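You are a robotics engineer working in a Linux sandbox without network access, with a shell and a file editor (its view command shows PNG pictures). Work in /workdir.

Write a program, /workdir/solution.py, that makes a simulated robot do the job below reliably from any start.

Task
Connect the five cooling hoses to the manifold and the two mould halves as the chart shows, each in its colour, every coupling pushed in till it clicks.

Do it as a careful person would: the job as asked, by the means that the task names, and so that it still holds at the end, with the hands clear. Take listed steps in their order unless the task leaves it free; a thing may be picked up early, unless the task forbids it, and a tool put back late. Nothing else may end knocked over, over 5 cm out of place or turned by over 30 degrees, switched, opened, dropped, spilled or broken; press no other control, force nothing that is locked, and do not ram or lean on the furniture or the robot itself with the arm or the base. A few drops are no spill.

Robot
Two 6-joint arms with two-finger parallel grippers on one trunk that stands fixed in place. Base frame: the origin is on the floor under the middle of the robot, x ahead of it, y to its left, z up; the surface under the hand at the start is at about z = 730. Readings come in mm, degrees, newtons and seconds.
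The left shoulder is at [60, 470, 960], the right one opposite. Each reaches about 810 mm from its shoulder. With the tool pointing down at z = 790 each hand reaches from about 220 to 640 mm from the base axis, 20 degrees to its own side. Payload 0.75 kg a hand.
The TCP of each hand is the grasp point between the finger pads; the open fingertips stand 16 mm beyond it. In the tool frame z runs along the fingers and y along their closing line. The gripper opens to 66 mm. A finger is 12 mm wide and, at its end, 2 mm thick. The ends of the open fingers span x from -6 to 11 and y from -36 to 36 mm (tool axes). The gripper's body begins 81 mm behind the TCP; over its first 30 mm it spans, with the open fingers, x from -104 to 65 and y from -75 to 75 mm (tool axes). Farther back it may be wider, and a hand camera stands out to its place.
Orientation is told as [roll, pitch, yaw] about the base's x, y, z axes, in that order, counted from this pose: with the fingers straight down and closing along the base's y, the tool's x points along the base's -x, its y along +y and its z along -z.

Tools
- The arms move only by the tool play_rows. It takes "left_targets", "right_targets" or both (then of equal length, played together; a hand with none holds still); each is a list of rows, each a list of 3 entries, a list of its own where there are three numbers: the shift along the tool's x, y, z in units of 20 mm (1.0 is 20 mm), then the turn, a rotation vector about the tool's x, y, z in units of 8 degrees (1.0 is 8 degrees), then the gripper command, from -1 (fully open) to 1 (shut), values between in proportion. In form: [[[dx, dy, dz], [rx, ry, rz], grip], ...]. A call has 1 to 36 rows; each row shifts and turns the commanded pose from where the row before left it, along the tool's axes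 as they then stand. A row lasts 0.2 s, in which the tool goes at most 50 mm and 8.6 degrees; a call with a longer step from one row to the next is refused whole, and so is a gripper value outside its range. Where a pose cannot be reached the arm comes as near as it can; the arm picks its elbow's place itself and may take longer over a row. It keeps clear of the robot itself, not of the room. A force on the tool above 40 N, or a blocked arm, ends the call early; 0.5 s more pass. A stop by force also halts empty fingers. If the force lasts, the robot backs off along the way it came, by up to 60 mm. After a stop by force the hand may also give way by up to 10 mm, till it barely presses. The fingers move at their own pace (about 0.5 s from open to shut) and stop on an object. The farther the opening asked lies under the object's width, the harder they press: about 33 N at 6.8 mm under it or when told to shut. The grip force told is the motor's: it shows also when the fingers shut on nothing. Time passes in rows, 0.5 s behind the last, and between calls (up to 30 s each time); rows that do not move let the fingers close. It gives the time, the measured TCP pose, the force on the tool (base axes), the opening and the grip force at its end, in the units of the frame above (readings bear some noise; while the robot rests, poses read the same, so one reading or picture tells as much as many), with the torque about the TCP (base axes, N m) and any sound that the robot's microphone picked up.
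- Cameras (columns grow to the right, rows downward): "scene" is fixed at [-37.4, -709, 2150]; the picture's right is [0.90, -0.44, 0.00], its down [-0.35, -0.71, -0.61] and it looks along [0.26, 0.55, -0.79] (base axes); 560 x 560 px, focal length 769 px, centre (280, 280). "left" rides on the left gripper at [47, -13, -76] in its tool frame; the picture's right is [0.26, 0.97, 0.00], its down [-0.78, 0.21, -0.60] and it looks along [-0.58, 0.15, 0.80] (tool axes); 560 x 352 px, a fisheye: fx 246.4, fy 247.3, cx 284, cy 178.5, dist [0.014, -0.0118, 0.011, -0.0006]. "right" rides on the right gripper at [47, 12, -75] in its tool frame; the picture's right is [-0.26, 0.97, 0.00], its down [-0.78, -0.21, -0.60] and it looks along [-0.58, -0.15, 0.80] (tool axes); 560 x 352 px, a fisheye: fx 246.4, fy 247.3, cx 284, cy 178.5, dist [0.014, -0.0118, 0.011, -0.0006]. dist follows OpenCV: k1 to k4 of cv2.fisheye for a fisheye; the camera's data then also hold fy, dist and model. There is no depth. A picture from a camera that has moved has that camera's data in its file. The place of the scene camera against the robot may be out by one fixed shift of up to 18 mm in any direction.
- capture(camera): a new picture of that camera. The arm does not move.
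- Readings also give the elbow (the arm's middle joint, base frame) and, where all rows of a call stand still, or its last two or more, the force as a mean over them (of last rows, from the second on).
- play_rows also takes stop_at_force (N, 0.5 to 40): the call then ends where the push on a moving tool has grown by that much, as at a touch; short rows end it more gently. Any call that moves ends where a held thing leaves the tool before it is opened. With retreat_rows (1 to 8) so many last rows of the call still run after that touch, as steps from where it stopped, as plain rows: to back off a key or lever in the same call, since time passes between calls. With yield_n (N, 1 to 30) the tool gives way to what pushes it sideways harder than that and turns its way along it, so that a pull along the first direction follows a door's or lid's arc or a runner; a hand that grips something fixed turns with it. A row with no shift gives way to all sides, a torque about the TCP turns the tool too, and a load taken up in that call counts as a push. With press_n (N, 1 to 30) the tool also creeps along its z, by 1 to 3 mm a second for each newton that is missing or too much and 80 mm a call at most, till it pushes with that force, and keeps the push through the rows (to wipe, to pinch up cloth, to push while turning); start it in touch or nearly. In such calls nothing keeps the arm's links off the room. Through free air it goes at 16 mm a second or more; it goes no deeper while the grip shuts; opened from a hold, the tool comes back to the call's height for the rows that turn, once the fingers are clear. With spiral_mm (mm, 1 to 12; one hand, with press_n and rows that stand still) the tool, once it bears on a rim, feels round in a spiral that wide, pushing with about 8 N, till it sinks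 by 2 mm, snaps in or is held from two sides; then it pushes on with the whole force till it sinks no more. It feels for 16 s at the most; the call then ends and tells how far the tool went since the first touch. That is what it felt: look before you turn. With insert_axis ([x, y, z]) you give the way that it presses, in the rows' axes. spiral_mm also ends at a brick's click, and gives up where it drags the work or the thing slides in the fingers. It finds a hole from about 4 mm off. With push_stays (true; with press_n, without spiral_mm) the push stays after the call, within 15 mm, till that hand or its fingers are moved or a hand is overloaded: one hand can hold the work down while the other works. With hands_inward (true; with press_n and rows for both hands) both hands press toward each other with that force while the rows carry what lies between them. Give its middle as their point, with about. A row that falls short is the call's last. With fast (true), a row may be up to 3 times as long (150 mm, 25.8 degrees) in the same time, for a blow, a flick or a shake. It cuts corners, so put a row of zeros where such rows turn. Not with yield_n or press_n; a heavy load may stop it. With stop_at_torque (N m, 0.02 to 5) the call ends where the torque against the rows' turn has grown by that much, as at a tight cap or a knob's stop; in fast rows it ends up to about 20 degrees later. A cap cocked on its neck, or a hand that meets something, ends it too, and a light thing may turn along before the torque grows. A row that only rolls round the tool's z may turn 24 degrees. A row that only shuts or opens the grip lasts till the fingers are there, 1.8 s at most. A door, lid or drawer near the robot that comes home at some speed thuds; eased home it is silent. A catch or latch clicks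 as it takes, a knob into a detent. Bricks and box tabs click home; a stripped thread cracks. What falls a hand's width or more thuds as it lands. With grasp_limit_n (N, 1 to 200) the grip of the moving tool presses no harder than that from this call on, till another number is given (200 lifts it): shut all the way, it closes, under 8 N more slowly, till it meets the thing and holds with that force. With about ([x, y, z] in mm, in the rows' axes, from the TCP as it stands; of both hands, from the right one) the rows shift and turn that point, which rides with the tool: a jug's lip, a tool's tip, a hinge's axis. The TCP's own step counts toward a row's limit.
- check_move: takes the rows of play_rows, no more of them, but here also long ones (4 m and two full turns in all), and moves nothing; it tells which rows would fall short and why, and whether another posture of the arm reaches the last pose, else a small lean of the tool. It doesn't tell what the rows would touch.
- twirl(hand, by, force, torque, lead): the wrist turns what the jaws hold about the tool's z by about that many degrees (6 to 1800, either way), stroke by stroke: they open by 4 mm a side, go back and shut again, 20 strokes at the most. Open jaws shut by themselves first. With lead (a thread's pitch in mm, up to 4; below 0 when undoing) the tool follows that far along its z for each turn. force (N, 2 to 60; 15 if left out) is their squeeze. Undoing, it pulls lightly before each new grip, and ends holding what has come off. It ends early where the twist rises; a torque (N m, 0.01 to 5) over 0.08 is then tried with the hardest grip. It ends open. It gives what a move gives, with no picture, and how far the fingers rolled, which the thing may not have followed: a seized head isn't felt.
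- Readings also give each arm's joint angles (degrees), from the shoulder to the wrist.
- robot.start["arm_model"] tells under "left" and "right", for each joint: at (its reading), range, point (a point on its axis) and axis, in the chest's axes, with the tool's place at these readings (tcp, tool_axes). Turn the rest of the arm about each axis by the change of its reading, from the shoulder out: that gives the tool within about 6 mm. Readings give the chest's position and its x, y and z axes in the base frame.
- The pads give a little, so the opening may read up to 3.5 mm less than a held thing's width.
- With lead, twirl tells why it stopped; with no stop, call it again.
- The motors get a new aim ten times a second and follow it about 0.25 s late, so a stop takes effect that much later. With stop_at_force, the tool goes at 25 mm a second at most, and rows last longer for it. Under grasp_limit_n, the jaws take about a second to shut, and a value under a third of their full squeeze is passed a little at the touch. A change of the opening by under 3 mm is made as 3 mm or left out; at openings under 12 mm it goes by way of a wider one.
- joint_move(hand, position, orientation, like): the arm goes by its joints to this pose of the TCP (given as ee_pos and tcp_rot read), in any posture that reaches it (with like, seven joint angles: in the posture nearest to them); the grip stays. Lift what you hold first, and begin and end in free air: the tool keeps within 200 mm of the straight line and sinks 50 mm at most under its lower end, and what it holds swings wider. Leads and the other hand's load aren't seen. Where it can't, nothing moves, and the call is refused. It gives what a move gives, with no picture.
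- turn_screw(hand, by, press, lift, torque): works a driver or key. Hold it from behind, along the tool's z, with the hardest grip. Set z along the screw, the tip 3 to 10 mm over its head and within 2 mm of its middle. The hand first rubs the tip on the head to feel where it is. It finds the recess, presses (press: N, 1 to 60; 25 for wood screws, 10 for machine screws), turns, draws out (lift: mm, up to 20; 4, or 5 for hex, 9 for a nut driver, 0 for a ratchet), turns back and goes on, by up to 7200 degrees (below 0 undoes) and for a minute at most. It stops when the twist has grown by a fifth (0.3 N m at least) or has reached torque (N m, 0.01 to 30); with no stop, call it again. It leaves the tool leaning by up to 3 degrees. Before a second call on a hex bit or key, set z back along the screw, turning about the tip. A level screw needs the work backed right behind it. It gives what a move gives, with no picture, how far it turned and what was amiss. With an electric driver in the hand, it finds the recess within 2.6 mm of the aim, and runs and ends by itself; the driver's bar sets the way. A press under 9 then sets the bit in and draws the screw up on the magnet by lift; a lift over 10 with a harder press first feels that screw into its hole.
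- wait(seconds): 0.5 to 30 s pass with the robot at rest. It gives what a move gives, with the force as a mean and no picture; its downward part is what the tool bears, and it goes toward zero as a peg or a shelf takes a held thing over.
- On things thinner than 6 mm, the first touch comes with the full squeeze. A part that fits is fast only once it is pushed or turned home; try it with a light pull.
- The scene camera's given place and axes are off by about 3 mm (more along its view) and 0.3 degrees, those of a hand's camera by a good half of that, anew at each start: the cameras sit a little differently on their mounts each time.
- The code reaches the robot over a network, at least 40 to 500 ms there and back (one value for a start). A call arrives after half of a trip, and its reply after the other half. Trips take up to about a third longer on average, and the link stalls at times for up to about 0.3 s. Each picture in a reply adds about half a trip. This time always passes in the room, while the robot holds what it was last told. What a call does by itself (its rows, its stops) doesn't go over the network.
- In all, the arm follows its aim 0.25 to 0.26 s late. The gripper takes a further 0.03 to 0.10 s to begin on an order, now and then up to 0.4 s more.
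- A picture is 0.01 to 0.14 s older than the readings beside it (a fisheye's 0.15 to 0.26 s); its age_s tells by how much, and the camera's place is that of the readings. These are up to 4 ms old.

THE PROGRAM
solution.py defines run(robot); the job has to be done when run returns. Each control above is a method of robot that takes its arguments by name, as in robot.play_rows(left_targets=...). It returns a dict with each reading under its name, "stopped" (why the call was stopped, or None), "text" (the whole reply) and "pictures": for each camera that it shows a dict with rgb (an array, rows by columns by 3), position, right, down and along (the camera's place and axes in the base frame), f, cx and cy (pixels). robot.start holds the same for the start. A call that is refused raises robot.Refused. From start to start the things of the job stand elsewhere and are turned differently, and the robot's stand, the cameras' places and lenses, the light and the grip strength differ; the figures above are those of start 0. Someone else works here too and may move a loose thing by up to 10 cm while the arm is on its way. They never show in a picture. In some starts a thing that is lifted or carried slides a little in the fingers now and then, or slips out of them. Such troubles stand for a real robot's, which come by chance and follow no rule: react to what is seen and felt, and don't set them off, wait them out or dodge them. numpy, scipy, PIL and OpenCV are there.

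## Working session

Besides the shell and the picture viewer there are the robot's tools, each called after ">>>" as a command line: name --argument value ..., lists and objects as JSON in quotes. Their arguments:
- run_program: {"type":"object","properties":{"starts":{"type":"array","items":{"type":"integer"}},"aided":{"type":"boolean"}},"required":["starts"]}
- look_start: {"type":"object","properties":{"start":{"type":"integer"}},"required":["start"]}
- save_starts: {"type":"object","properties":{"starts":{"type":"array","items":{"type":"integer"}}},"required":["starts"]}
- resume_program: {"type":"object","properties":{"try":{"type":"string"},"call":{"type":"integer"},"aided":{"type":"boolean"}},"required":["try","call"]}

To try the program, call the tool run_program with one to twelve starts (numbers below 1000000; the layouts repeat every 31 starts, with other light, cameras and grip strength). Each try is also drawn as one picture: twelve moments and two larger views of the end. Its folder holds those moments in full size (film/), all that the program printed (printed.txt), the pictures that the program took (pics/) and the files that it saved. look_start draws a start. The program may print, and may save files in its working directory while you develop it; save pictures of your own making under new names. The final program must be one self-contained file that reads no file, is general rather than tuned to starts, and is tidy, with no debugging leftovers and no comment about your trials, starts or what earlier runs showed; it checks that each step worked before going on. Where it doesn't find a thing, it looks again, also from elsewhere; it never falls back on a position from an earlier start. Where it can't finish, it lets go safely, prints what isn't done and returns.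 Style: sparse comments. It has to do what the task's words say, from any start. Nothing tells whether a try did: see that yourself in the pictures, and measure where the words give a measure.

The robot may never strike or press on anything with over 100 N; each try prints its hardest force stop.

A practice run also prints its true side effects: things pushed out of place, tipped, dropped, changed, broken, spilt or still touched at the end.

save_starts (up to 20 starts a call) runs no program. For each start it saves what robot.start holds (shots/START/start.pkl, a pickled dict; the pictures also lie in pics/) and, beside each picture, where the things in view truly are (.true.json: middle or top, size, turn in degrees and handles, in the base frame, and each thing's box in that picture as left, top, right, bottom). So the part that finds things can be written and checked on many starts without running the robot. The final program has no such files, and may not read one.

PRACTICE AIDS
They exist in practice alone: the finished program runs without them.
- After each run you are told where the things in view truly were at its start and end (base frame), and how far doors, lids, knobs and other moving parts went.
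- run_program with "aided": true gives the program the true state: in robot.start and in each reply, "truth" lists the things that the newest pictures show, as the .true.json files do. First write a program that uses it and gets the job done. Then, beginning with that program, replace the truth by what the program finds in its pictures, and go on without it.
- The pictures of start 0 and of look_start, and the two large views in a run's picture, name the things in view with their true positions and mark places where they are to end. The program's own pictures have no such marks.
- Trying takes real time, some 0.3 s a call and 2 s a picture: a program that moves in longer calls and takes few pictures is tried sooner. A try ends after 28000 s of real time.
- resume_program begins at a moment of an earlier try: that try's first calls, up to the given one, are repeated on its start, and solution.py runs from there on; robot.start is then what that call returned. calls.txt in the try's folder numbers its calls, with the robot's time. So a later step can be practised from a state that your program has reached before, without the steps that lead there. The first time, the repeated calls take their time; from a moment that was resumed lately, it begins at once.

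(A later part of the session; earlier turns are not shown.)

```bash
cd /workdir && cat src/a_geo.py src/b_view.py src/c_cal.py
```

```text
"""Connects the five cooling hoses of the cup mould as its chart shows.

Lengths are in mm. Unless told otherwise, places are in the mould's frame: the origin is on the
table under socket A, x runs into the sockets, y to the left along their row and z up.
"""
from dataclasses import dataclass, replace
from itertools import combinations, product

import cv2
import numpy as np
from scipy import ndimage as ndi
from scipy.spatial import cKDTree
from scipy.spatial.transform import Rotation

SIDES = ('left', 'right')
AHEAD, LEFT, UP = np.eye(3)
TOOL_DOWN = np.diag([-1., 1., -1.])
JOINTS = [0, 1, 3, 4, 5, 6]
TABLE_HEIGHT = 730.

CHART = (('blue', 'A', '1'), ('red', 'B', '3'), ('blue', '2', 'C'), ('red', '4', 'F'), ('yellow', 'D', 'E'))
COLOURS = ('red', 'blue', 'yellow')
BRASS = COLOURS.index('yellow')
HOSE_LENGTH = {'red': 420., 'blue': 420., 'yellow': 250.}
HOSE_RADIUS = 4.
SLEEVE_RADIUS = 8.
HALF_COUPLING = 24.
SEATED = 13.

SOCKET_HEIGHT = 46.
RING_RADIUS = 10.
SOCKETS = {name: np.array([0., -along, SOCKET_HEIGHT])
           for name, along in zip('AB1234CDEF', (0, 44, 146, 190, 234, 278, 368, 412, 456, 500))}
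SOCKET_PAINT = ['grey'] * 2 + ['blue'] * 2 + ['red'] * 2 + ['grey'] * 4
BLOCKS = (('grey', (1, -87, 0), (106, 43, 86)), ('blue', (1, -212, 0), (60, -113, 86)),
          ('red', (1, -311, 0), (60, -212, 86)), ('grey', (1, -530, 0), (106, -338, 86)),
          ('grey', (35, -500, 86), (100, -368, 122)))
KEEP_OUT = (((-300, -1000, 0), (300, -685, 55)), ((135, -700, 0), (300, 100, 400)))
ROBOT_STAND = (-500, -1000, 0), (175, 1000, 838)
TRAVEL_HEIGHT = 175.
CARRY_HEIGHT = 85.

# Poses of the left and the right hand: x, y, z, yaw, pitch, roll.
PARKED = {'left': np.array([-220, 110, 215, 0, 0, 0.]), 'right': np.array([-220, -690, 215, 0, 0, 0.])}
SURVEY_STOPS = np.array([[(-237, -125, 185, -20, 10, 10), (-238, -470, 185, 32, 27, 0)],
                         [(-96, -20, 185, -5, -25, -15), (-236, -378, 185, 0, 27, 5)],
                         [(-60, -105, 185, -10, 0, -18), (-95, -475, 185, -5, -25, 20)],
                         [(-238, -190, 185, -20, 20, 0), (-104, -570, 185, 20, -26, 0)]], float)

# Sections of a finger: tool z, half width along x, inner and outer face beyond the half opening.
FINGER = np.array([(20, 6, 0, 2), (0, 13, 1, 7), (-20, 19, 2, 15), (-35, 24, 3, 21),
                   (-50, 27, 4, 24), (-62, 22, 4, 24), (-77, 21, 4, 24)], float)
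FINGER_TIP = FINGER[0, 0]
HELD_POINT = np.array([0., 0., 14.])


# ---------------------------------------------------------------- geometry

def norm(v):
    return np.linalg.norm(v, axis=-1)


def unit(v):
    return v / (norm(v)[..., None] + 1e-12)


def cross(a, b):
    return np.stack([a[..., 1] * b[..., 2] - a[..., 2] * b[..., 1],
                     a[..., 2] * b[..., 0] - a[..., 0] * b[..., 2],
                     a[..., 0] * b[..., 1] - a[..., 1] * b[..., 0]], -1)


def rot(w):
    return cv2.Rodrigues(np.asarray(w, float))[0]


def rotvec(R):
    return Rotation.from_matrix(R).as_rotvec()


def heading(yaw, rise=0.):
    yaw, rise = np.broadcast_arrays(np.radians(yaw), np.radians(rise))
    return np.stack([np.cos(yaw) * np.cos(rise), np.sin(yaw) * np.cos(rise), np.sin(rise)], -1)


def yaw_of(v):
    return np.degrees(np.arctan2(v[..., 1], v[..., 0]))


def rise_of(v):
    return np.degrees(np.arcsin(np.clip(unit(v)[..., 2], -1, 1)))


def wrap(degrees):
    return (degrees + 180) % 360 - 180


def ramp(v, low, high):
    return np.clip((v - low) / (high - low), 0, 1)


def box_distance(points, low, high):
    outside = np.maximum(np.subtract(low, points), points - np.asarray(high))
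    return norm(np.maximum(outside, 0)) + np.minimum(outside.max(-1), 0)


def block_distance(points):
    return np.min([box_distance(points, low, high) for _, low, high in BLOCKS], 0)


def finger_points(opening, sections=FINGER):
    """Outline points in the tool frame, by finger and section."""
    return np.array([[[(x, side * (opening / 2 + y), z) for x in np.linspace(-half, half, 5) for y in (inner, outer)]
                      for z, half, inner, outer in sections] for side in (-1, 1)])


def tool_frame(pose):
    """The TCP's place and axes for a pose: x, y, z of the held point, then yaw, pitch and roll."""
    yaw, pitch, roll = np.radians(pose[3:])
    R = rot(UP * yaw) @ rot(AHEAD * roll) @ rot(-LEFT * pitch) @ TOOL_DOWN
    return pose[:3] - R @ HELD_POINT, R


def pose_of(p, R):
    yaw, roll, nod = Rotation.from_matrix(R @ TOOL_DOWN).as_euler('ZXY', degrees=True)
    return np.r_[p + R @ HELD_POINT, yaw, -nod, roll]


def moved(pose, shift):
    return pose + np.r_[shift, 0, 0, 0]


class Chain:
    """Kinematics of one arm in the base frame, from the robot's own description."""

    def __init__(self, model, chest):
        self.at = np.radians(np.array(model['at'])[JOINTS])
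        self.limits = np.radians(np.array(model['range'])[JOINTS].T + [[4], [-4]])
        self.points = np.array(model['point'])[JOINTS] + chest
        self.axes = unit(np.array(model['axis'])[JOINTS])
        self.p = np.array(model['tcp']) + chest
        self.R = Rotation.from_matrix(np.array(model['tool_axes']).T).as_matrix()
        self.shoulder, elbow, wrist = self.points[[1, 2, 4]]
        self.links = norm(elbow - self.shoulder), norm(wrist - elbow)
        self.wrist = (wrist - self.p) @ self.R
        self.arm_at = self._arm_angles(wrist - self.shoulder)
        basis = np.array([self.axes[3], self.axes[4], cross(self.axes[3], self.axes[4])]).T
        self.basis = Rotation.from_matrix(basis).as_matrix()
        self.wrist_at = np.arctan2(-self.axes[5] @ self.basis[:, 2], self.axes[5] @ self.basis[:, 0])

    def frames(self, q):
        R, t, axes, points = np.eye(3), np.zeros(3), [], []
        for a, c, turn in zip(self.axes, self.points, q - self.at):
            axes.append(R @ a)
            points.append(R @ c + t)
            Ri = rot(a * turn)
            t = t + R @ (c - Ri @ c)
            R = R @ Ri
        return R @ self.p + t, R @ self.R, np.array(axes), np.array(points)

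    def fk(self, q):
        return self.frames(q)[:2]

    def _arm_angles(self, d):
        upper, fore = self.links
        reach = np.clip(norm(d), 100, upper + fore - 3)
        lift = np.arctan2(d[2], np.hypot(*d[:2])) + np.arccos((upper ** 2 + reach ** 2 - fore ** 2) / (2 * upper * reach))
        bend = np.arccos((reach ** 2 - upper ** 2 - fore ** 2) / (2 * upper * fore))
        return np.array([np.arctan2(d[1], d[0]) * self.axes[0, 2], -lift, bend])

    def spare_reach(self, p, R):
        return sum(self.links) - norm(p + R @ self.wrist - self.shoulder)

    def ik(self, p, R, like=None):
        """Joints for a pose, or as near as the arm reaches, with the wrist nearest to like."""
        turns = self._arm_angles(p + R @ self.wrist - self.shoulder) - self.arm_at
        upper = rot(self.axes[0] * turns[0]) @ rot(self.axes[1] * (turns[1] + turns[2]))
        M = self.basis.T @ upper.T @ R @ self.R.T @ self.basis @ rot(LEFT * self.wrist_at)
        wrist = np.array([np.arctan2(M[1, 0], -M[2, 0]), np.arccos(np.clip(M[0, 0], -1, 1)), np.arctan2(M[0, 1], M[0, 2])])
        both = self.at[3:] + [wrist, wrist * [1, -1, 1] + [np.pi, 0, np.pi]] - LEFT * self.wrist_at
        near = np.zeros(3) if like is None else like[3:]
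        both = near + (both - near + np.pi) % (2 * np.pi) - np.pi
        return np.r_[self.at[:3] + turns, both[np.abs(both - near)[:, 0].argmin()]]

    def within_limits(self, q):
        return bool(np.all((self.limits[0] <= q) & (q <= self.limits[1])))


# ---------------------------------------------------------------- pictures

class View:
    """A hand camera's picture, its colour maps and where it was taken."""

    def __init__(self, data, tool, opening):
        self.f = np.array([data['f'], data.get('fy', data['f'])], float)
        self.c = np.array([data['cx'], data['cy']], float)
        self.k = data['dist']
        axes = Rotation.from_matrix(np.array([data['right'], data['down'], data['along']]).T).as_matrix()
        self.mount = (data['position'] - tool[0]) @ tool[1], tool[1].T @ axes
        self.p, self.R = self.mount
        height, width = data['rgb'].shape[:2]
        self.grid = np.dstack(np.meshgrid(np.arange(width), np.arange(height)))
        self.free = self._free_of_fingers(opening)
        self._colour_maps(data['rgb'])

    def _bend(self, t):
        t2, k = t * t, self.k
        return 1 + t2 * (k[0] + t2 * (k[1] + t2 * (k[2] + t2 * k[3])))

    def pixels(self, Q):
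        r = np.hypot(Q[..., 0], Q[..., 1]) + 1e-9
        t = np.minimum(np.arctan2(r, Q[..., 2]), 1.6)
        return Q[..., :2] * (t * self._bend(t) / r)[..., None] * self.f + self.c

    def project(self, points):
        return self.pixels((points - self.p) @ self.R)

    def rays(self, uv):
        x = (uv - self.c) / self.f
        t = r = norm(x) + 1e-9
        for _ in range(3):
            t = r / self._bend(t)
        return np.concatenate([x * (np.sin(t) / r)[..., None], np.cos(t)[..., None]], -1) @ self.R.T

    def on_level(self, uv, height):
        d = self.rays(uv)
        return self.p + d * ((height - self.p[2]) / np.minimum(d[..., 2:], -1e-3))

    def _free_of_fingers(self, opening):
        hidden = (norm((self.grid - self.c) / self.f) > 1.09).astype(np.uint8)
        for finger in np.round(self.project(finger_points(opening))).astype(np.int32):
            for a, b in zip(finger, finger[1:]):
                cv2.fillConvexPoly(hidden, cv2.convexHull(np.vstack([a, b])), 1)
        return cv2.dilate(hidden, cv2.getStructuringElement(cv2.MORPH_ELLIPSE, (11, 11))) == 0

    def _colour_maps(self, rgb):
        """How red, blue and yellow each pixel is, with the greys balanced. Brass counts as yellow."""
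        image = cv2.GaussianBlur(rgb.astype(np.float32), (0, 0), .6)
        some = image[::3, ::3][self.free[::3, ::3]]
        grey = some[(some.max(1) < 245) & (some.min(1) > 50) & (some.min(1) > .72 * some.max(1))]
        if len(grey) > 200:
            image *= 1 / np.median(grey / grey.mean(1, keepdims=True), 0)
        r, g, b = cv2.split(image)
        self.light = np.maximum(np.maximum(r, g), b)
        scale = self.light + 25
        hue = (g - b) / np.maximum(r - b, 8)
        warm = ramp((r - b) / scale, .1, .42) * ramp(hue, 1.7, 1.3)
        golden = ramp(hue, .25, .5)
        blue = ramp((b - r) / scale, .12, .42) * ramp((b - g) / scale, 0, .1)
        maps = np.dstack([warm * (1 - golden), blue, warm * golden])
        filled = cv2.morphologyEx(maps, cv2.MORPH_CLOSE, cv2.getStructuringElement(cv2.MORPH_ELLIPSE, (9, 9)))
        self.maps = np.where(rgb.max(2, keepdims=True) > 245, filled, maps)
        self.gold = (np.minimum(r, g) - b) / scale

    def mind_blocks(self):
        """Notes how far off the blocks are at each pixel, and how well each colour can be told there."""
        steps = 1 / (self.rays(self.grid[::2, ::2]) + 1e-9)
        depth, painted = np.full(steps.shape[:2], 2000.), np.zeros(steps.shape)
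        for paint, low, high in BLOCKS:
            a, b = (low - self.p) * steps, (high - self.p) * steps
            near, far = np.minimum(a, b).max(-1), np.maximum(a, b).min(-1)
            hit = (0 < near) & (near < np.minimum(far, depth))
            depth[hit], painted[hit] = near[hit], [paint == colour for colour in COLOURS]
        size = self.light.shape[::-1]
        self.depth = cv2.resize(cv2.erode(depth, np.ones((3, 3))).astype(np.float32), size)
        painted = cv2.resize(cv2.dilate(painted, np.ones((7, 7))).astype(np.float32), size)
        self.plain = 1 - painted
        return self

    def rings(self):
        """Brass rings in the picture: middle, long diameter and the paint around them."""
        contours, tree = cv2.findContours((self.gold > .2).astype(np.uint8), cv2.RETR_CCOMP, cv2.CHAIN_APPROX_NONE)
        ellipses = [fitted_ellipse(c) for c in contours]
        found = []
        for ellipse, (_, _, _, parent) in zip(ellipses, tree[0] if contours else ()):
            if ellipse is None or (parent >= 0 and ellipses[parent] is not None):
                continue
            middle, axes = ellipse
            if parent >= 0:
                axes = axes * 1.9
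            turns = heading(np.arange(0, 360, 30))[:, :2] @ axes
            inside, rim = sample(self.light, middle[None])[0], sample(self.light, middle + .75 * turns)
            if inside > .75 * np.percentile(rim, 70) or np.mean(sample(self.gold, middle + .75 * turns) > .12) < .7:
                continue
            red, blue = np.mean(sample(self.maps, middle + 1.45 * turns) > .5, 0)[:2]
            paint = 'grey' if max(red, blue) < .4 else 'red' if red > blue else 'blue'
            found.append((middle, 2 * norm(axes).max(), paint))
        return found


def fitted_ellipse(contour):
    if len(contour) < 20:
        return None
    middle, (short, long), turn = cv2.fitEllipse(contour)
    if short < 3 or short < .35 * long or abs(cv2.contourArea(contour) / (np.pi * short * long / 4) - 1) > .06:
        return None
    return np.array(middle), heading([turn, turn + 90])[:, :2] * [[short / 2 + .4], [long / 2 + .4]]


def sample(image, uv):
    """Bilinear values of an image at pixels; zero outside it."""
    flat = uv.reshape(-1, 2).astype(np.float32)
    padded = np.pad(flat, ((0, -len(flat) % 256), (0, 0))).reshape(-1, 256, 2)
    values = cv2.remap(image, padded, None, cv2.INTER_LINEAR)
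    return values.reshape(-1, *image.shape[2:])[:len(flat)].reshape(uv.shape[:-1] + image.shape[2:])


# ---------------------------------------------------------------- where the arms truly are

class Calibration:
    """Kalman filter on the socket rings for the mould's place and each arm's errors.

    An arm has lasting joint offsets, offsets that fade as its posture changes, and a camera mount.
    """
    LASTING = np.radians([1, 1, 1, 2.5, 2.5, 4])
    FADING = np.radians([.2, .3, .3, .4, .4, .5])
    MOUNT = np.r_[np.radians([.15] * 3), [1.2] * 3]
    RINGS = np.array(list(SOCKETS.values()))

    def __init__(self, chains):
        self.chains = chains
        self.x = np.zeros(40)
        self.x[2] = TABLE_HEIGHT
        self.P = np.diag(np.r_[60, 60, 4, np.radians(4), np.tile(np.r_[self.LASTING, self.FADING, self.MOUNT], 2)] ** 2)
        self.found = False
        self.seen_at = {side: chains[side].at for side in SIDES}
        self.sightings = dict.fromkeys(SIDES, 0)

    @staticmethod
    def part(side, which):
        first = 4 + 18 * SIDES.index(side) + 6 * which
        return np.arange(first, first + 6)

    def kept(self, side, q):
        return np.exp(-np.abs(q - self.seen_at[side]).max() / np.radians(20))

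    def offsets(self, side, q, x=None):
        x = self.x if x is None else x
        return x[self.part(side, 0)] + x[self.part(side, 1)] * self.kept(side, q)

    def to_base(self, p, R):
        turn = rot(UP * self.x[3])
        return p @ turn.T + self.x[:3], turn @ R

    def tool(self, side, q, x=None):
        x = self.x if x is None else x
        p, R = self.chains[side].fk(q + self.offsets(side, q, x))
        turn = rot(UP * x[3])
        return (p - x[:3]) @ turn, turn.T @ R

    def place(self, view, side, q, x=None):
        x = self.x if x is None else x
        p, R = view.tool = self.tool(side, q, x)
        mount = x[self.part(side, 2)]
        view.p, view.R = p + R @ (view.mount[0] + mount[3:]), R @ rot(mount[:3]) @ view.mount[1]
        return view

    def observe(self, view, side, q):
        """Learns from the rings in a picture and places it. Gives the sockets seen."""
        fading, keep = self.part(side, 1), .9 * self.kept(side, q)
        self.x[fading] *= keep
        self.P[fading] *= keep
        self.P[:, fading] *= keep
        self.P[fading, fading] += (1 - keep ** 2) * self.FADING ** 2
        self.seen_at[side] = q
        rings, pairs = view.rings(), {}
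        if self.found or self._first_guess(self.place(view, side, q), rings):
            x = self.x
            for _ in range(4):
                pixels, H = self._linearise(view, side, q, x)
                pixels = pixels + H @ (self.x - x)
                pairs = self._match(view, rings, pixels, H)
                if not pairs:
                    break
                H = H[list(pairs)].reshape(-1, len(x))
                gain = self.P @ H.T @ np.linalg.inv(H @ self.P @ H.T + np.eye(len(H)) * .7 ** 2)
                x = self.x + gain @ np.ravel([rings[i][0] - pixels[j] for j, i in pairs.items()])
            if pairs:
                self.x, self.P = x, self.P - gain @ H @ self.P
                self.P = (self.P + self.P.T) / 2
                self.found = True
                self.sightings[side] += len(pairs) > 1
        self.place(view, side, q)
        return [list(SOCKETS)[j] for j in pairs]

    def _first_guess(self, view, rings):
        """Places the mould roughly by two rings on the same half of the manifold."""
        for a, b in combinations(rings, 2):
            if a[2] == b[2] != 'grey':
                p, q = view.on_level(np.array([a[0], b[0]]), SOCKET_HEIGHT)
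                if abs(abs(p[1] - q[1]) - 44) < 14 and abs(p[0] - q[0]) < 20:
                    self.x[:2] += ((p + q) / 2 - self.RINGS[SOCKET_PAINT.index(a[2])] + 22 * LEFT)[:2]
                    return True
        return False

    def _linearise(self, view, side, q, x):
        H = np.zeros((len(self.RINGS), 2, len(x)))
        pixels = self.place(view, side, q, x).project(self.RINGS)
        for i in np.r_[0:4, self.part(side, 0), self.part(side, 2)]:
            H[..., i] = (self.place(view, side, q, x + 1e-4 * np.eye(len(x))[i]).project(self.RINGS) - pixels) / 1e-4
        H[..., self.part(side, 1)] = H[..., self.part(side, 0)]
        self.place(view, side, q, x)
        return pixels, H

    def _match(self, view, rings, pixels, H):
        """The jointly most likely pairing of sockets with rings, if it is clearly the best."""
        size = 2 * RING_RADIUS * view.f[0] / norm(self.RINGS - view.p)
        allowed = [(j, i) for j, paint in enumerate(SOCKET_PAINT) for i, ring in enumerate(rings)
                   if ring[2] == paint and .75 < ring[1] / size[j] < 1.45]
        H = H.reshape(-1, len(self.x))
        options = {}
        for seed in allowed:
            mean, cov = pixels.ravel().copy(), H @ self.P @ H.T + np.eye(len(H)) * .8 ** 2
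            pairs, gain, left = {}, 0., [seed]
            while left:
                misses = [rings[i][0] - mean[2 * j:2 * j + 2] for j, i in left]
                spreads = [cov[2 * j:2 * j + 2, 2 * j:2 * j + 2] for j, _ in left]
                costs = [miss @ np.linalg.solve(S, miss) for miss, S in zip(misses, spreads)]
                n = int(np.argmin(costs))
                if costs[n] > 20:
                    break
                j, pairs[left[n][0]] = left[n]
                gain += 11 - costs[n] / 2 - np.log(np.linalg.det(spreads[n])) / 2
                K = cov[:, 2 * j:2 * j + 2] @ np.linalg.inv(spreads[n])
                mean, cov = mean + K @ misses[n], cov - K @ cov[2 * j:2 * j + 2]
                left = [(j, i) for j, i in allowed if j not in pairs and i not in pairs.values()]
            options[frozenset(pairs.items())] = gain
        ranked = sorted(options, key=options.get, reverse=True)
        if not ranked or options[ranked[0]] < 5:
            return {}
        rivals = [options[other] for other in ranked[1:] if not other & ranked[0]]
        return {} if rivals and rivals[0] > options[ranked[0]] - 4 else dict(ranked[0])
```

```bash
cd /workdir && cat src/d_arm.py src/e_see.py
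```

```text
# ---------------------------------------------------------------- moving the arms

class Setback(Exception):
    """A step did not work and has to be planned anew."""


class Arm:
    """One arm. Its aim leads the joints by their friction, their sag and any wanted push."""
    FRICTION = np.radians([.22, .52, .28, .06, .04, .08])
    STIFFNESS = np.array([100, 250, 230, 40, 130, 35.])

    def __init__(self, side, calibration, reply):
        self.side, self.calibration, self.chain = side, calibration, calibration.chains[side]
        self.grip, self.camera = -1., None
        self.read(reply)
        self.reset_aim()

    def read(self, reply):
        axes = Rotation.from_euler('xyz', reply[self.side + '_tcp_rot'], degrees=True).as_matrix() @ TOOL_DOWN
        self.told = np.array(reply[self.side + '_ee_pos'], float), axes
        coarse = np.radians(np.array(reply[self.side + '_joint angles'])[JOINTS])
        fine = self.chain.ik(*self.told, coarse)
        self.q = fine if np.abs(fine - coarse).max() < .005 else coarse
        self.opening = reply[self.side + '_gripper_width']

    def reset_aim(self):
        self.aim, self.goal = self.q, self.q
        self.sag, self.lean = np.zeros(6), np.zeros(6)

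    def pose(self):
        return pose_of(*self.calibration.tool(self.side, self.q))

    def joints(self, pose, like=None):
        """The joint readings at which the tool truly has this pose."""
        p, R = self.calibration.to_base(*tool_frame(pose))
        q = self.chain.ik(p, R, like)
        return q - self.calibration.offsets(self.side, q)

    def spare_reach(self, pose):
        return self.chain.spare_reach(*self.calibration.to_base(*tool_frame(pose)))

    def path(self, poses, start=None, q=None, pace=18):
        """Joints along straight lines through the poses."""
        q = self.q if q is None else q
        if start is None:
            start = self.pose()
            start[3] = poses[0][3] + wrap(start[3] - poses[0][3])
        path = []
        for a, b in zip([start, *poses], poses):
            for t in np.linspace(0, 1, int(max(norm(b[:3] - a[:3]) / pace, np.abs(b - a)[3:].max() / 5)) + 2)[1:]:
                q = self.joints(a + t * (b - a), q)
                path.append(q)
        return path

    def give(self, force):
        """How far the joints yield to a force with which the held point pushes."""
        p, R, axes, points = self.chain.frames(self.q)
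        return cross(axes, p + R @ HELD_POINT - points) @ force / 1000 / self.STIFFNESS

    def rows(self, path, force):
        rows, last, give = [], self.q, self.give(force)
        for q in path:
            self.goal = np.clip(q, *self.chain.limits)
            going = np.abs(self.goal - last) > np.radians(.04)
            self.lean = np.where(going, np.sign(self.goal - last), self.lean)
            last = np.where(going, self.goal, last)
            rows += self._rows_to(self.goal + self.sag + self.lean * self.FRICTION + give)
        return rows

    def _rows_to(self, aim):
        (a, A), (b, B) = self.chain.fk(self.aim), self.chain.fk(aim)
        turn = np.degrees(rotvec(A.T @ B))
        if norm(b - a) > 42 or norm(turn) > 8 or np.abs(aim - self.aim).max() > np.radians(12):
            return self._rows_to((self.aim + aim) / 2) + self._rows_to(aim)
        self.aim = aim
        return [[((b - a) @ A / 20).tolist(), (turn / 8).tolist(), self.grip]]

    def still(self, count):
        return [[[0, 0, 0], [0, 0, 0], self.grip]] * count

    def learn_sag(self):
        self.sag = np.clip(self.aim - self.q - self.lean * self.FRICTION, -.15, .15)


class Rig:
    """The robot with both arms and their cameras."""

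    def __init__(self, robot):
        self.robot = robot
        chest = np.array(robot.start['chest position'])
        self.calibration = Calibration({side: Chain(robot.start['arm_model'][side], chest) for side in SIDES})
        self.arms = [Arm(side, self.calibration, robot.start) for side in SIDES]
        self.clicked = False

    def other(self, arm):
        return self.arms[arm is self.arms[0]]

    def _send(self, rows):
        length = max(map(len, rows.values()))
        rows = {arm.side + '_targets': own + arm.still(length - len(own)) for arm, own in rows.items()}
        for first in range(0, length, 36):
            try:
                reply = self.robot.play_rows(**{name: own[first:first + 36] for name, own in rows.items()})
                stopped = reply['stopped']
            except self.robot.Refused as refusal:
                reply, stopped = self.robot.wait(seconds=.5), str(refusal)
            self.clicked |= any(sound in str(reply.get('heard')) for sound in ('snap', 'click'))
            for arm in self.arms:
                arm.read(reply)
                if stopped and arm.side + '_targets' in rows:
                    arm.reset_aim()
            if stopped:
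                raise Setback(stopped)

    def play(self, paths, force=np.zeros(3), free=True, rest=1):
        """Plays paths of joints for one arm or both; free says that nothing is being touched."""
        self._send({arm: arm.rows(path, force) + arm.still(rest) for arm, path in paths.items()})
        for arm in paths if free else ():
            arm.learn_sag()

    def move(self, arm, *poses, pace=18, **how):
        self.play({arm: arm.path(poses, pace=pace)}, **how)

    def swing(self, poses):
        """Takes hands to poses by the joints' shortest way, high over the table."""
        self.play({arm: list(np.linspace(arm.q, arm.joints(pose), 3)[1:]) for arm, pose in poses.items()}, rest=2)

    def settle(self, arm, pose, within=1., tries=3):
        for _ in range(tries):
            if norm(arm.pose()[:3] - pose[:3]) < within:
                return
            self.move(arm, pose)

    def jaws(self, arm, opening):
        arm.grip = float(np.clip(1 - opening / 33, -1, 1))
        self._send({arm: arm.still(1)})

    def look(self, arm):
        view = View(self.robot.capture(camera=arm.side)['pictures'][arm.side], arm.told, arm.opening)
        arm.camera = view.mount[0]
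        view.sockets = self.calibration.observe(view, arm.side, arm.q)
        return view

# ---------------------------------------------------------------- couplings

@dataclass(eq=False)
class Coupling:
    colour: str
    centre: np.ndarray
    axis: np.ndarray
    match: float = 1.
    socket: str = None

    def at(self, along):
        return self.centre + np.multiply.outer(along, self.axis)

    def echoes(self, other):
        """Whether this is only another coupling, taken to be at a wrong depth."""
        gap = self.centre - other.centre
        return norm(gap) < 13 or norm(gap) < 32 and gap[2] > 7

    def is_near(self, other, distance, degrees):
        return norm(self.centre - other.centre) < distance and self.axis @ other.axis > np.cos(np.radians(degrees))


def seated_in(socket, colour):
    return Coupling(colour, SOCKETS[socket] - SEATED * AHEAD, AHEAD, socket=socket)


class CouplingFit:
    """Fits the outline of a coupling to the pixels around a guess, in one picture or several."""
    # From the tip back: the ends along the axis, the radius, and whether it is brass.
    PARTS = ((12, 24, 4, 1), (-12, 12, 8, 0), (-24, -12, 5.5, 1), (-60, -24, 4, 0))

    def __init__(self, views, guess, margin=10., blur=1., between_fingers=False):
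        self.guess = guess
        own = COLOURS.index(guess.colour)
        rows = [np.zeros((0, 10))]
        for view in views:
            distance = norm(guess.centre - view.p)
            pixel = distance / view.f[0]
            stride = max(1, int(blur / pixel))
            ends = view.project(guess.at([-32 - margin, 26 + margin]))
            low = np.maximum(ends.min(0) - (9 + margin) / pixel, 0).astype(int)
            high = np.maximum(ends.max(0) + (9 + margin) / pixel, 0).astype(int)
            window = np.s_[low[1]:high[1]:stride, low[0]:high[0]:stride]
            rays, maps = view.rays(view.grid[window].reshape(-1, 2)), view.maps[window].reshape(-1, 3)
            seen, plain, free = maps[:, [own, BRASS]], view.plain[window].reshape(-1, 3), view.free[window].ravel()
            if between_fingers:
                free = np.maximum(free, ramp(seen.max(1), .7, 1))
            covered = np.delete(maps * plain, [own, BRASS], 1).max(1)
            weight = free * np.maximum(plain[:, own], seen[:, 1]) * (1 - .9 * covered)
            weight = weight * (view.depth[window].ravel() > distance - 12) * (stride * pixel) ** 2 * min(1, 260 / distance) ** 2
            s, t, _ = self._polar(view.p, rays, guess.centre, guess.axis)
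            keep = (weight > 0) & (t < 9 + margin) & (s > -32 - margin) & (s < 30 + margin)
            rows.append(np.c_[np.tile(view.p, (len(rays), 1)), rays, seen, weight, np.full(len(rays), pixel)][keep])
        rows = np.vstack(rows)
        self.origins, self.rays, self.seen = rows[:, :3], rows[:, 3:6], rows[:, 6:8]
        self.weight, self.blur = rows[:, 8], np.hypot(rows[:, 9], blur)
        self.mix = np.ones((2, 2)) if own == BRASS else np.eye(2)

    @staticmethod
    def _polar(origins, rays, centre, axis):
        """Where rays pass an axis: how far along it, how far off it, and the cosine between them."""
        offset, cosine = origins - centre, rays @ axis
        sine2 = np.maximum(1 - cosine ** 2, .02)
        along = (offset @ axis - cosine * (offset * rays).sum(-1)) / sine2
        return along, np.abs((offset * cross(rays, axis)).sum(-1)) / np.sqrt(sine2), cosine

    def _draw(self, centre, axis, blur):
        s, t, cosine = self._polar(self.origins, self.rays, centre, axis)
        sine = np.sqrt(np.maximum(1 - cosine ** 2, .02))
        covers = []
        for back, front, radius, _ in self.PARTS:
            inside = np.minimum(s - back, front - s) * sine + np.sqrt(np.maximum(radius ** 2 - t ** 2, 0)) * np.abs(cosine)
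            covers.append(ramp(radius - t, -blur, blur) * ramp(inside, -blur, blur))
        covers = np.array(covers)
        clear = 1 - covers + 1e-6
        before = np.where(cosine < 0, np.cumprod(clear, 0), np.cumprod(clear[::-1], 0)[::-1]) / clear
        return covers * before, s, t

    def _misses(self, centre, axis, blur):
        shown = self._draw(centre, axis, blur)[0]
        drawn = np.c_[shown[1] + shown[3], shown[0] + shown[2]] @ self.mix
        return ((drawn - self.seen) * np.sqrt(self.weight)[:, None]).ravel()

    def solve(self, spread, turn_spread, axes=np.eye(3)):
        """The best fit, held to the guess by spreads along the given axes and in yaw and rise."""
        guess = self.guess
        side = unit(cross(axes[:, 2], guess.axis))
        turns = np.radians([side, cross(guess.axis, side)])
        prior, steps = np.diag(2 / np.r_[spread, turn_spread] ** 2), np.array([.3, .3, .3, 1, 1])

        def placed(x):
            return guess.centre + axes @ x[:3], unit(guess.axis + x[3:] @ turns)

        x = np.zeros(5)
        for widen in (3, 1.2, 0):
            for _ in range(8):
                misses = self._misses(*placed(x), self.blur + widen)
                J = np.array([self._misses(*placed(x + step), self.blur + widen) - misses for step in np.diag(steps)]).T / steps
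                change = np.linalg.solve(J.T @ J + prior, J.T @ misses + prior @ x)
                x = x - np.clip(change, -15 * steps, 15 * steps)
                if np.abs(change / steps).max() < .4 + widen / 2:
                    break
        centre, axis = placed(x)
        return replace(guess, centre=centre, axis=axis, match=self.match(centre, axis))

    def match(self, centre, axis):
        """From 0 to 1: how well the tip, the wide sleeve, the ferrule and the hose are all there."""
        (tip, sleeve, ferrule, hose), s, t = self._draw(centre, axis, self.blur)
        own, brass = self.seen.T
        beyond = (1 - tip - sleeve) * ramp(s, 25, 28) * ramp(t, 5, 3)

        def share(part, there, prior):
            part = part ** 2 * self.weight
            return (part @ there + 6 * prior) / (part.sum() + 6)

        self.shares = [share(tip, brass, .5) / .65, share(sleeve * (t > 4.5), own, .4) / .75, share(ferrule, brass, .4) / .55,
                       share(hose * (s > -36), own, .6) / .75, share(beyond, 1 - .7 * own, .8) / .95]
        return float(np.prod(np.minimum(self.shares, 1) ** [1, 2, 1, 1, 1]) + .01 * np.sum(self.shares))


# ---------------------------------------------------------------- the hoses on the table

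@dataclass(eq=False)
class Hose:
    """A hose's line runs from its first end to its second, which is missing where it is not seen."""
    ends: list
    line: np.ndarray
    sure: bool = True

    @property
    def colour(self):
        return self.ends[0].colour

    def loose_ends(self):
        return [end for end in self.ends if not end.socket]


class Survey:
    """Several pictures fused into a grid that tells how likely each colour is at each place."""
    LOW, STEP, SHAPE = np.array([-312, -730, 4]), np.array([3, 3, 4]), (130, 315, 27)
    STRIDE = 10.

    def __init__(self, views):
        self.views = views
        self.margins = {}
        points = (np.indices(self.SHAPE).reshape(3, -1).T * self.STEP + self.LOW).astype(np.float32)
        total, weight = np.zeros((2, len(points), 3), np.float32)
        for view in views:
            local = (points - view.p.astype(np.float32)) @ view.R.astype(np.float32)
            pixels, distance = view.pixels(local), norm(local)
            sight = (sample(view.depth, pixels) > distance - 4) * np.minimum(1, 260 / distance) ** 2
            loose = view.maps * view.plain
            known = view.free[..., None] * view.plain * (1 - .8 * np.minimum(loose.sum(2, keepdims=True) - loose, 1))
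            total += sample(view.maps * known, pixels) * sight[:, None]
            weight += sample(known, pixels) * sight[:, None]
        self.grid = ((total + .08 * .3) / (weight + .08)).T.reshape(3, *self.SHAPE)
        self.grid[:, block_distance(points).reshape(self.SHAPE) < 0] = 0

    def at(self, channel, points):
        index = (points - self.LOW) / self.STEP
        index[..., 2] = index[..., 2].clip(0, self.SHAPE[2] - 1)
        return ndi.map_coordinates(self.grid[channel], np.moveaxis(index, -1, 0), order=1, cval=.3)

    def couplings(self, colour):
        """Loose couplings of a colour, the best match first."""
        own = COLOURS.index(colour)
        places = np.argwhere(self.grid[own, :, :, 1:7] > .55) * self.STEP + self.LOW + 4 * UP
        axes = heading(np.arange(0, 180, 15))
        sides = cross(UP, axes)

        def there(channel, s, t):
            return self.at(channel, places[:, None] + s * axes + t * sides)

        wide = np.minimum(there(own, 6, 6) + there(own, -6, 6), there(own, 6, -6) + there(own, -6, -6)) / 2
        ending = 1 - .7 * np.minimum(there(own, 32, 0), there(own, -32, 0))
        scores = wide * ending * np.sqrt((there(BRASS, 17, 0) + .05) * (there(BRASS, -17, 0) + .05))
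        best, axes = scores.max(1) * (1 - places[:, 2] / 150), axes[scores.argmax(1)]
        found = []
        self.tried = []
        for _ in range(8 if len(places) else 0):
            n = best.argmax()
            if best[n] < .12:
                break
            fits = [CouplingFit(self.views, Coupling(colour, places[n], way * axes[n]), blur=1.5).solve([8, 8, 8], [20, 12])
                    for way in (1, -1)]
            fit = max(fits, key=lambda fit: fit.match)
            self.tried.append((best[n], places[n], fit, min(f.match for f in fits)))
            best[(norm(places[:, :2] - places[n, :2]) < 12) | (fit.match > .7) & (norm(places[:, :2] - fit.centre[:2]) < 14)] = 0
            found.append(fit)
        found.sort(key=lambda fit: -fit.match)
        return [fit for n, fit in enumerate(found)
                if fit.match > .5 and not any(fit.echoes(better) for better in found[:n])]

    def trace(self, start, others):
        """Follows a hose for its length from a coupling. Gives cost and line to each other coupling, and to None."""
        own, count = COLOURS.index(start.colour), round(HOSE_LENGTH[start.colour] / self.STRIDE)
        turns = np.array(list(product((0, -5, 5, -12, 12, -23, 23), (0, -8, 8, -20, 20))), float)
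        bending = (turns ** 2).sum(1) / 350
        places = start.at(-HALF_COUPLING)[None]
        angles, costs = np.array([[yaw_of(-start.axis), rise_of(-start.axis)]]), np.zeros(1)
        lines = places[:, None]
        best = {}
        for step in range(1, count + 3):
            parent = np.repeat(np.arange(len(places)), len(turns))
            angles = (angles[:, None] + turns).reshape(-1, 2)
            ahead = places[parent] + self.STRIDE * heading(*angles.T)
            ahead[:, 2] = np.maximum(ahead[:, 2], HOSE_RADIUS)
            moves = ahead - places[parent]
            angles[:, 1] = rise_of(moves)
            there = (self.at(own, ahead) + self.at(own, ahead - moves / 2)) / 2
            costs = (costs[:, None] + bending).ravel() - 1.5 * np.log(.03 + .97 * there) + np.minimum(ahead[:, 2], 40) / 300
            order = np.argsort(costs)[:6000]
            cells = np.round(np.c_[ahead[order] / [2.5, 2.5, 4], angles[order] / [10, 16]]).astype(np.int64)
            keep = order[np.sort(np.unique(cells @ (1000 ** np.arange(5)), return_index=True)[1])[:500]]
            places, angles, costs = ahead[keep], angles[keep], costs[keep]
            lines = np.concatenate([lines[parent[keep]], places[:, None]], 1)
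            if step == count:
                best[None] = costs[0], lines[0]
            for other in others if step >= count - 2 else ():
                gap = other.at(-HALF_COUPLING) - places
                along = gap @ other.axis
                astray = norm(gap - along[:, None] * other.axis)
                excess = (step - count) * self.STRIDE + along
                total = (costs * count / step + (astray / 3) ** 2 + (along / 8) ** 2 + (excess / 7) ** 2
                         + 15 * (1 - heading(*angles.T) @ other.axis))
                if total.min() < best.get(other, [np.inf])[0]:
                    best[other] = total.min(), lines[total.argmin()]
        return best

    def hoses(self, colour, plugged, earlier):
        """The hoses of a colour: the pairing of couplings that their lines and the earlier hoses bear out best."""
        hoses, ends, count = [], [], 0
        for _, *sockets in (link for link in CHART if link[0] == colour):
            seated = [seated_in(socket, colour) for socket in sockets if socket in plugged]
            if len(seated) == 2:
                hoses.append(Hose(seated, self.trace(seated[0], seated[1:])[seated[1]][1]))
            else:
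                ends, count = ends + seated, count + 1
        if not count:
            return hoses
        ends += self.couplings(colour)[:2 * count + 1 - len(ends)]
        traces = {end: self.trace(end, [other for other in ends if other is not end]) for end in ends}
        before = [end for hose in earlier for end in hose.loose_ends() if end.colour == colour]
        unmoved = {end for end in ends if any(end.is_near(old, 10, 20) for old in before)}
        costs = {Hose([end], traces[end][None][1]): traces[end][None][0] + 8 for end in ends}
        for a, b in combinations(ends, 2):
            if not b.socket:
                there, back = traces[a][b], traces[b][a]
                hose = Hose([a, b], there[1] if there[0] < back[0] else back[1][::-1])
                costs[hose] = min(there[0], back[0]) - 6 * ({a, b} <= unmoved)
        options = []
        for choice in (choice for n in range(count + 1) for choice in combinations(costs, n)):
            used = [end for hose in choice for end in hose.ends]
            if len(set(used)) == len(used):
                unused = sum(500 if end.socket else 30 * end.match for end in ends if end not in used)
                options.append((sum(map(costs.get, choice)) + unused + 30 * (count - len(choice)), choice))
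        options.sort(key=lambda option: option[0])
        self.margins[colour] = [round(o[0]) for o in options[:3]]
        for hose in options[0][1]:
            hose.sure = all(hose in choice for cost, choice in options if cost < options[0][0] + 5)
        return hoses + list(options[0][1])
```

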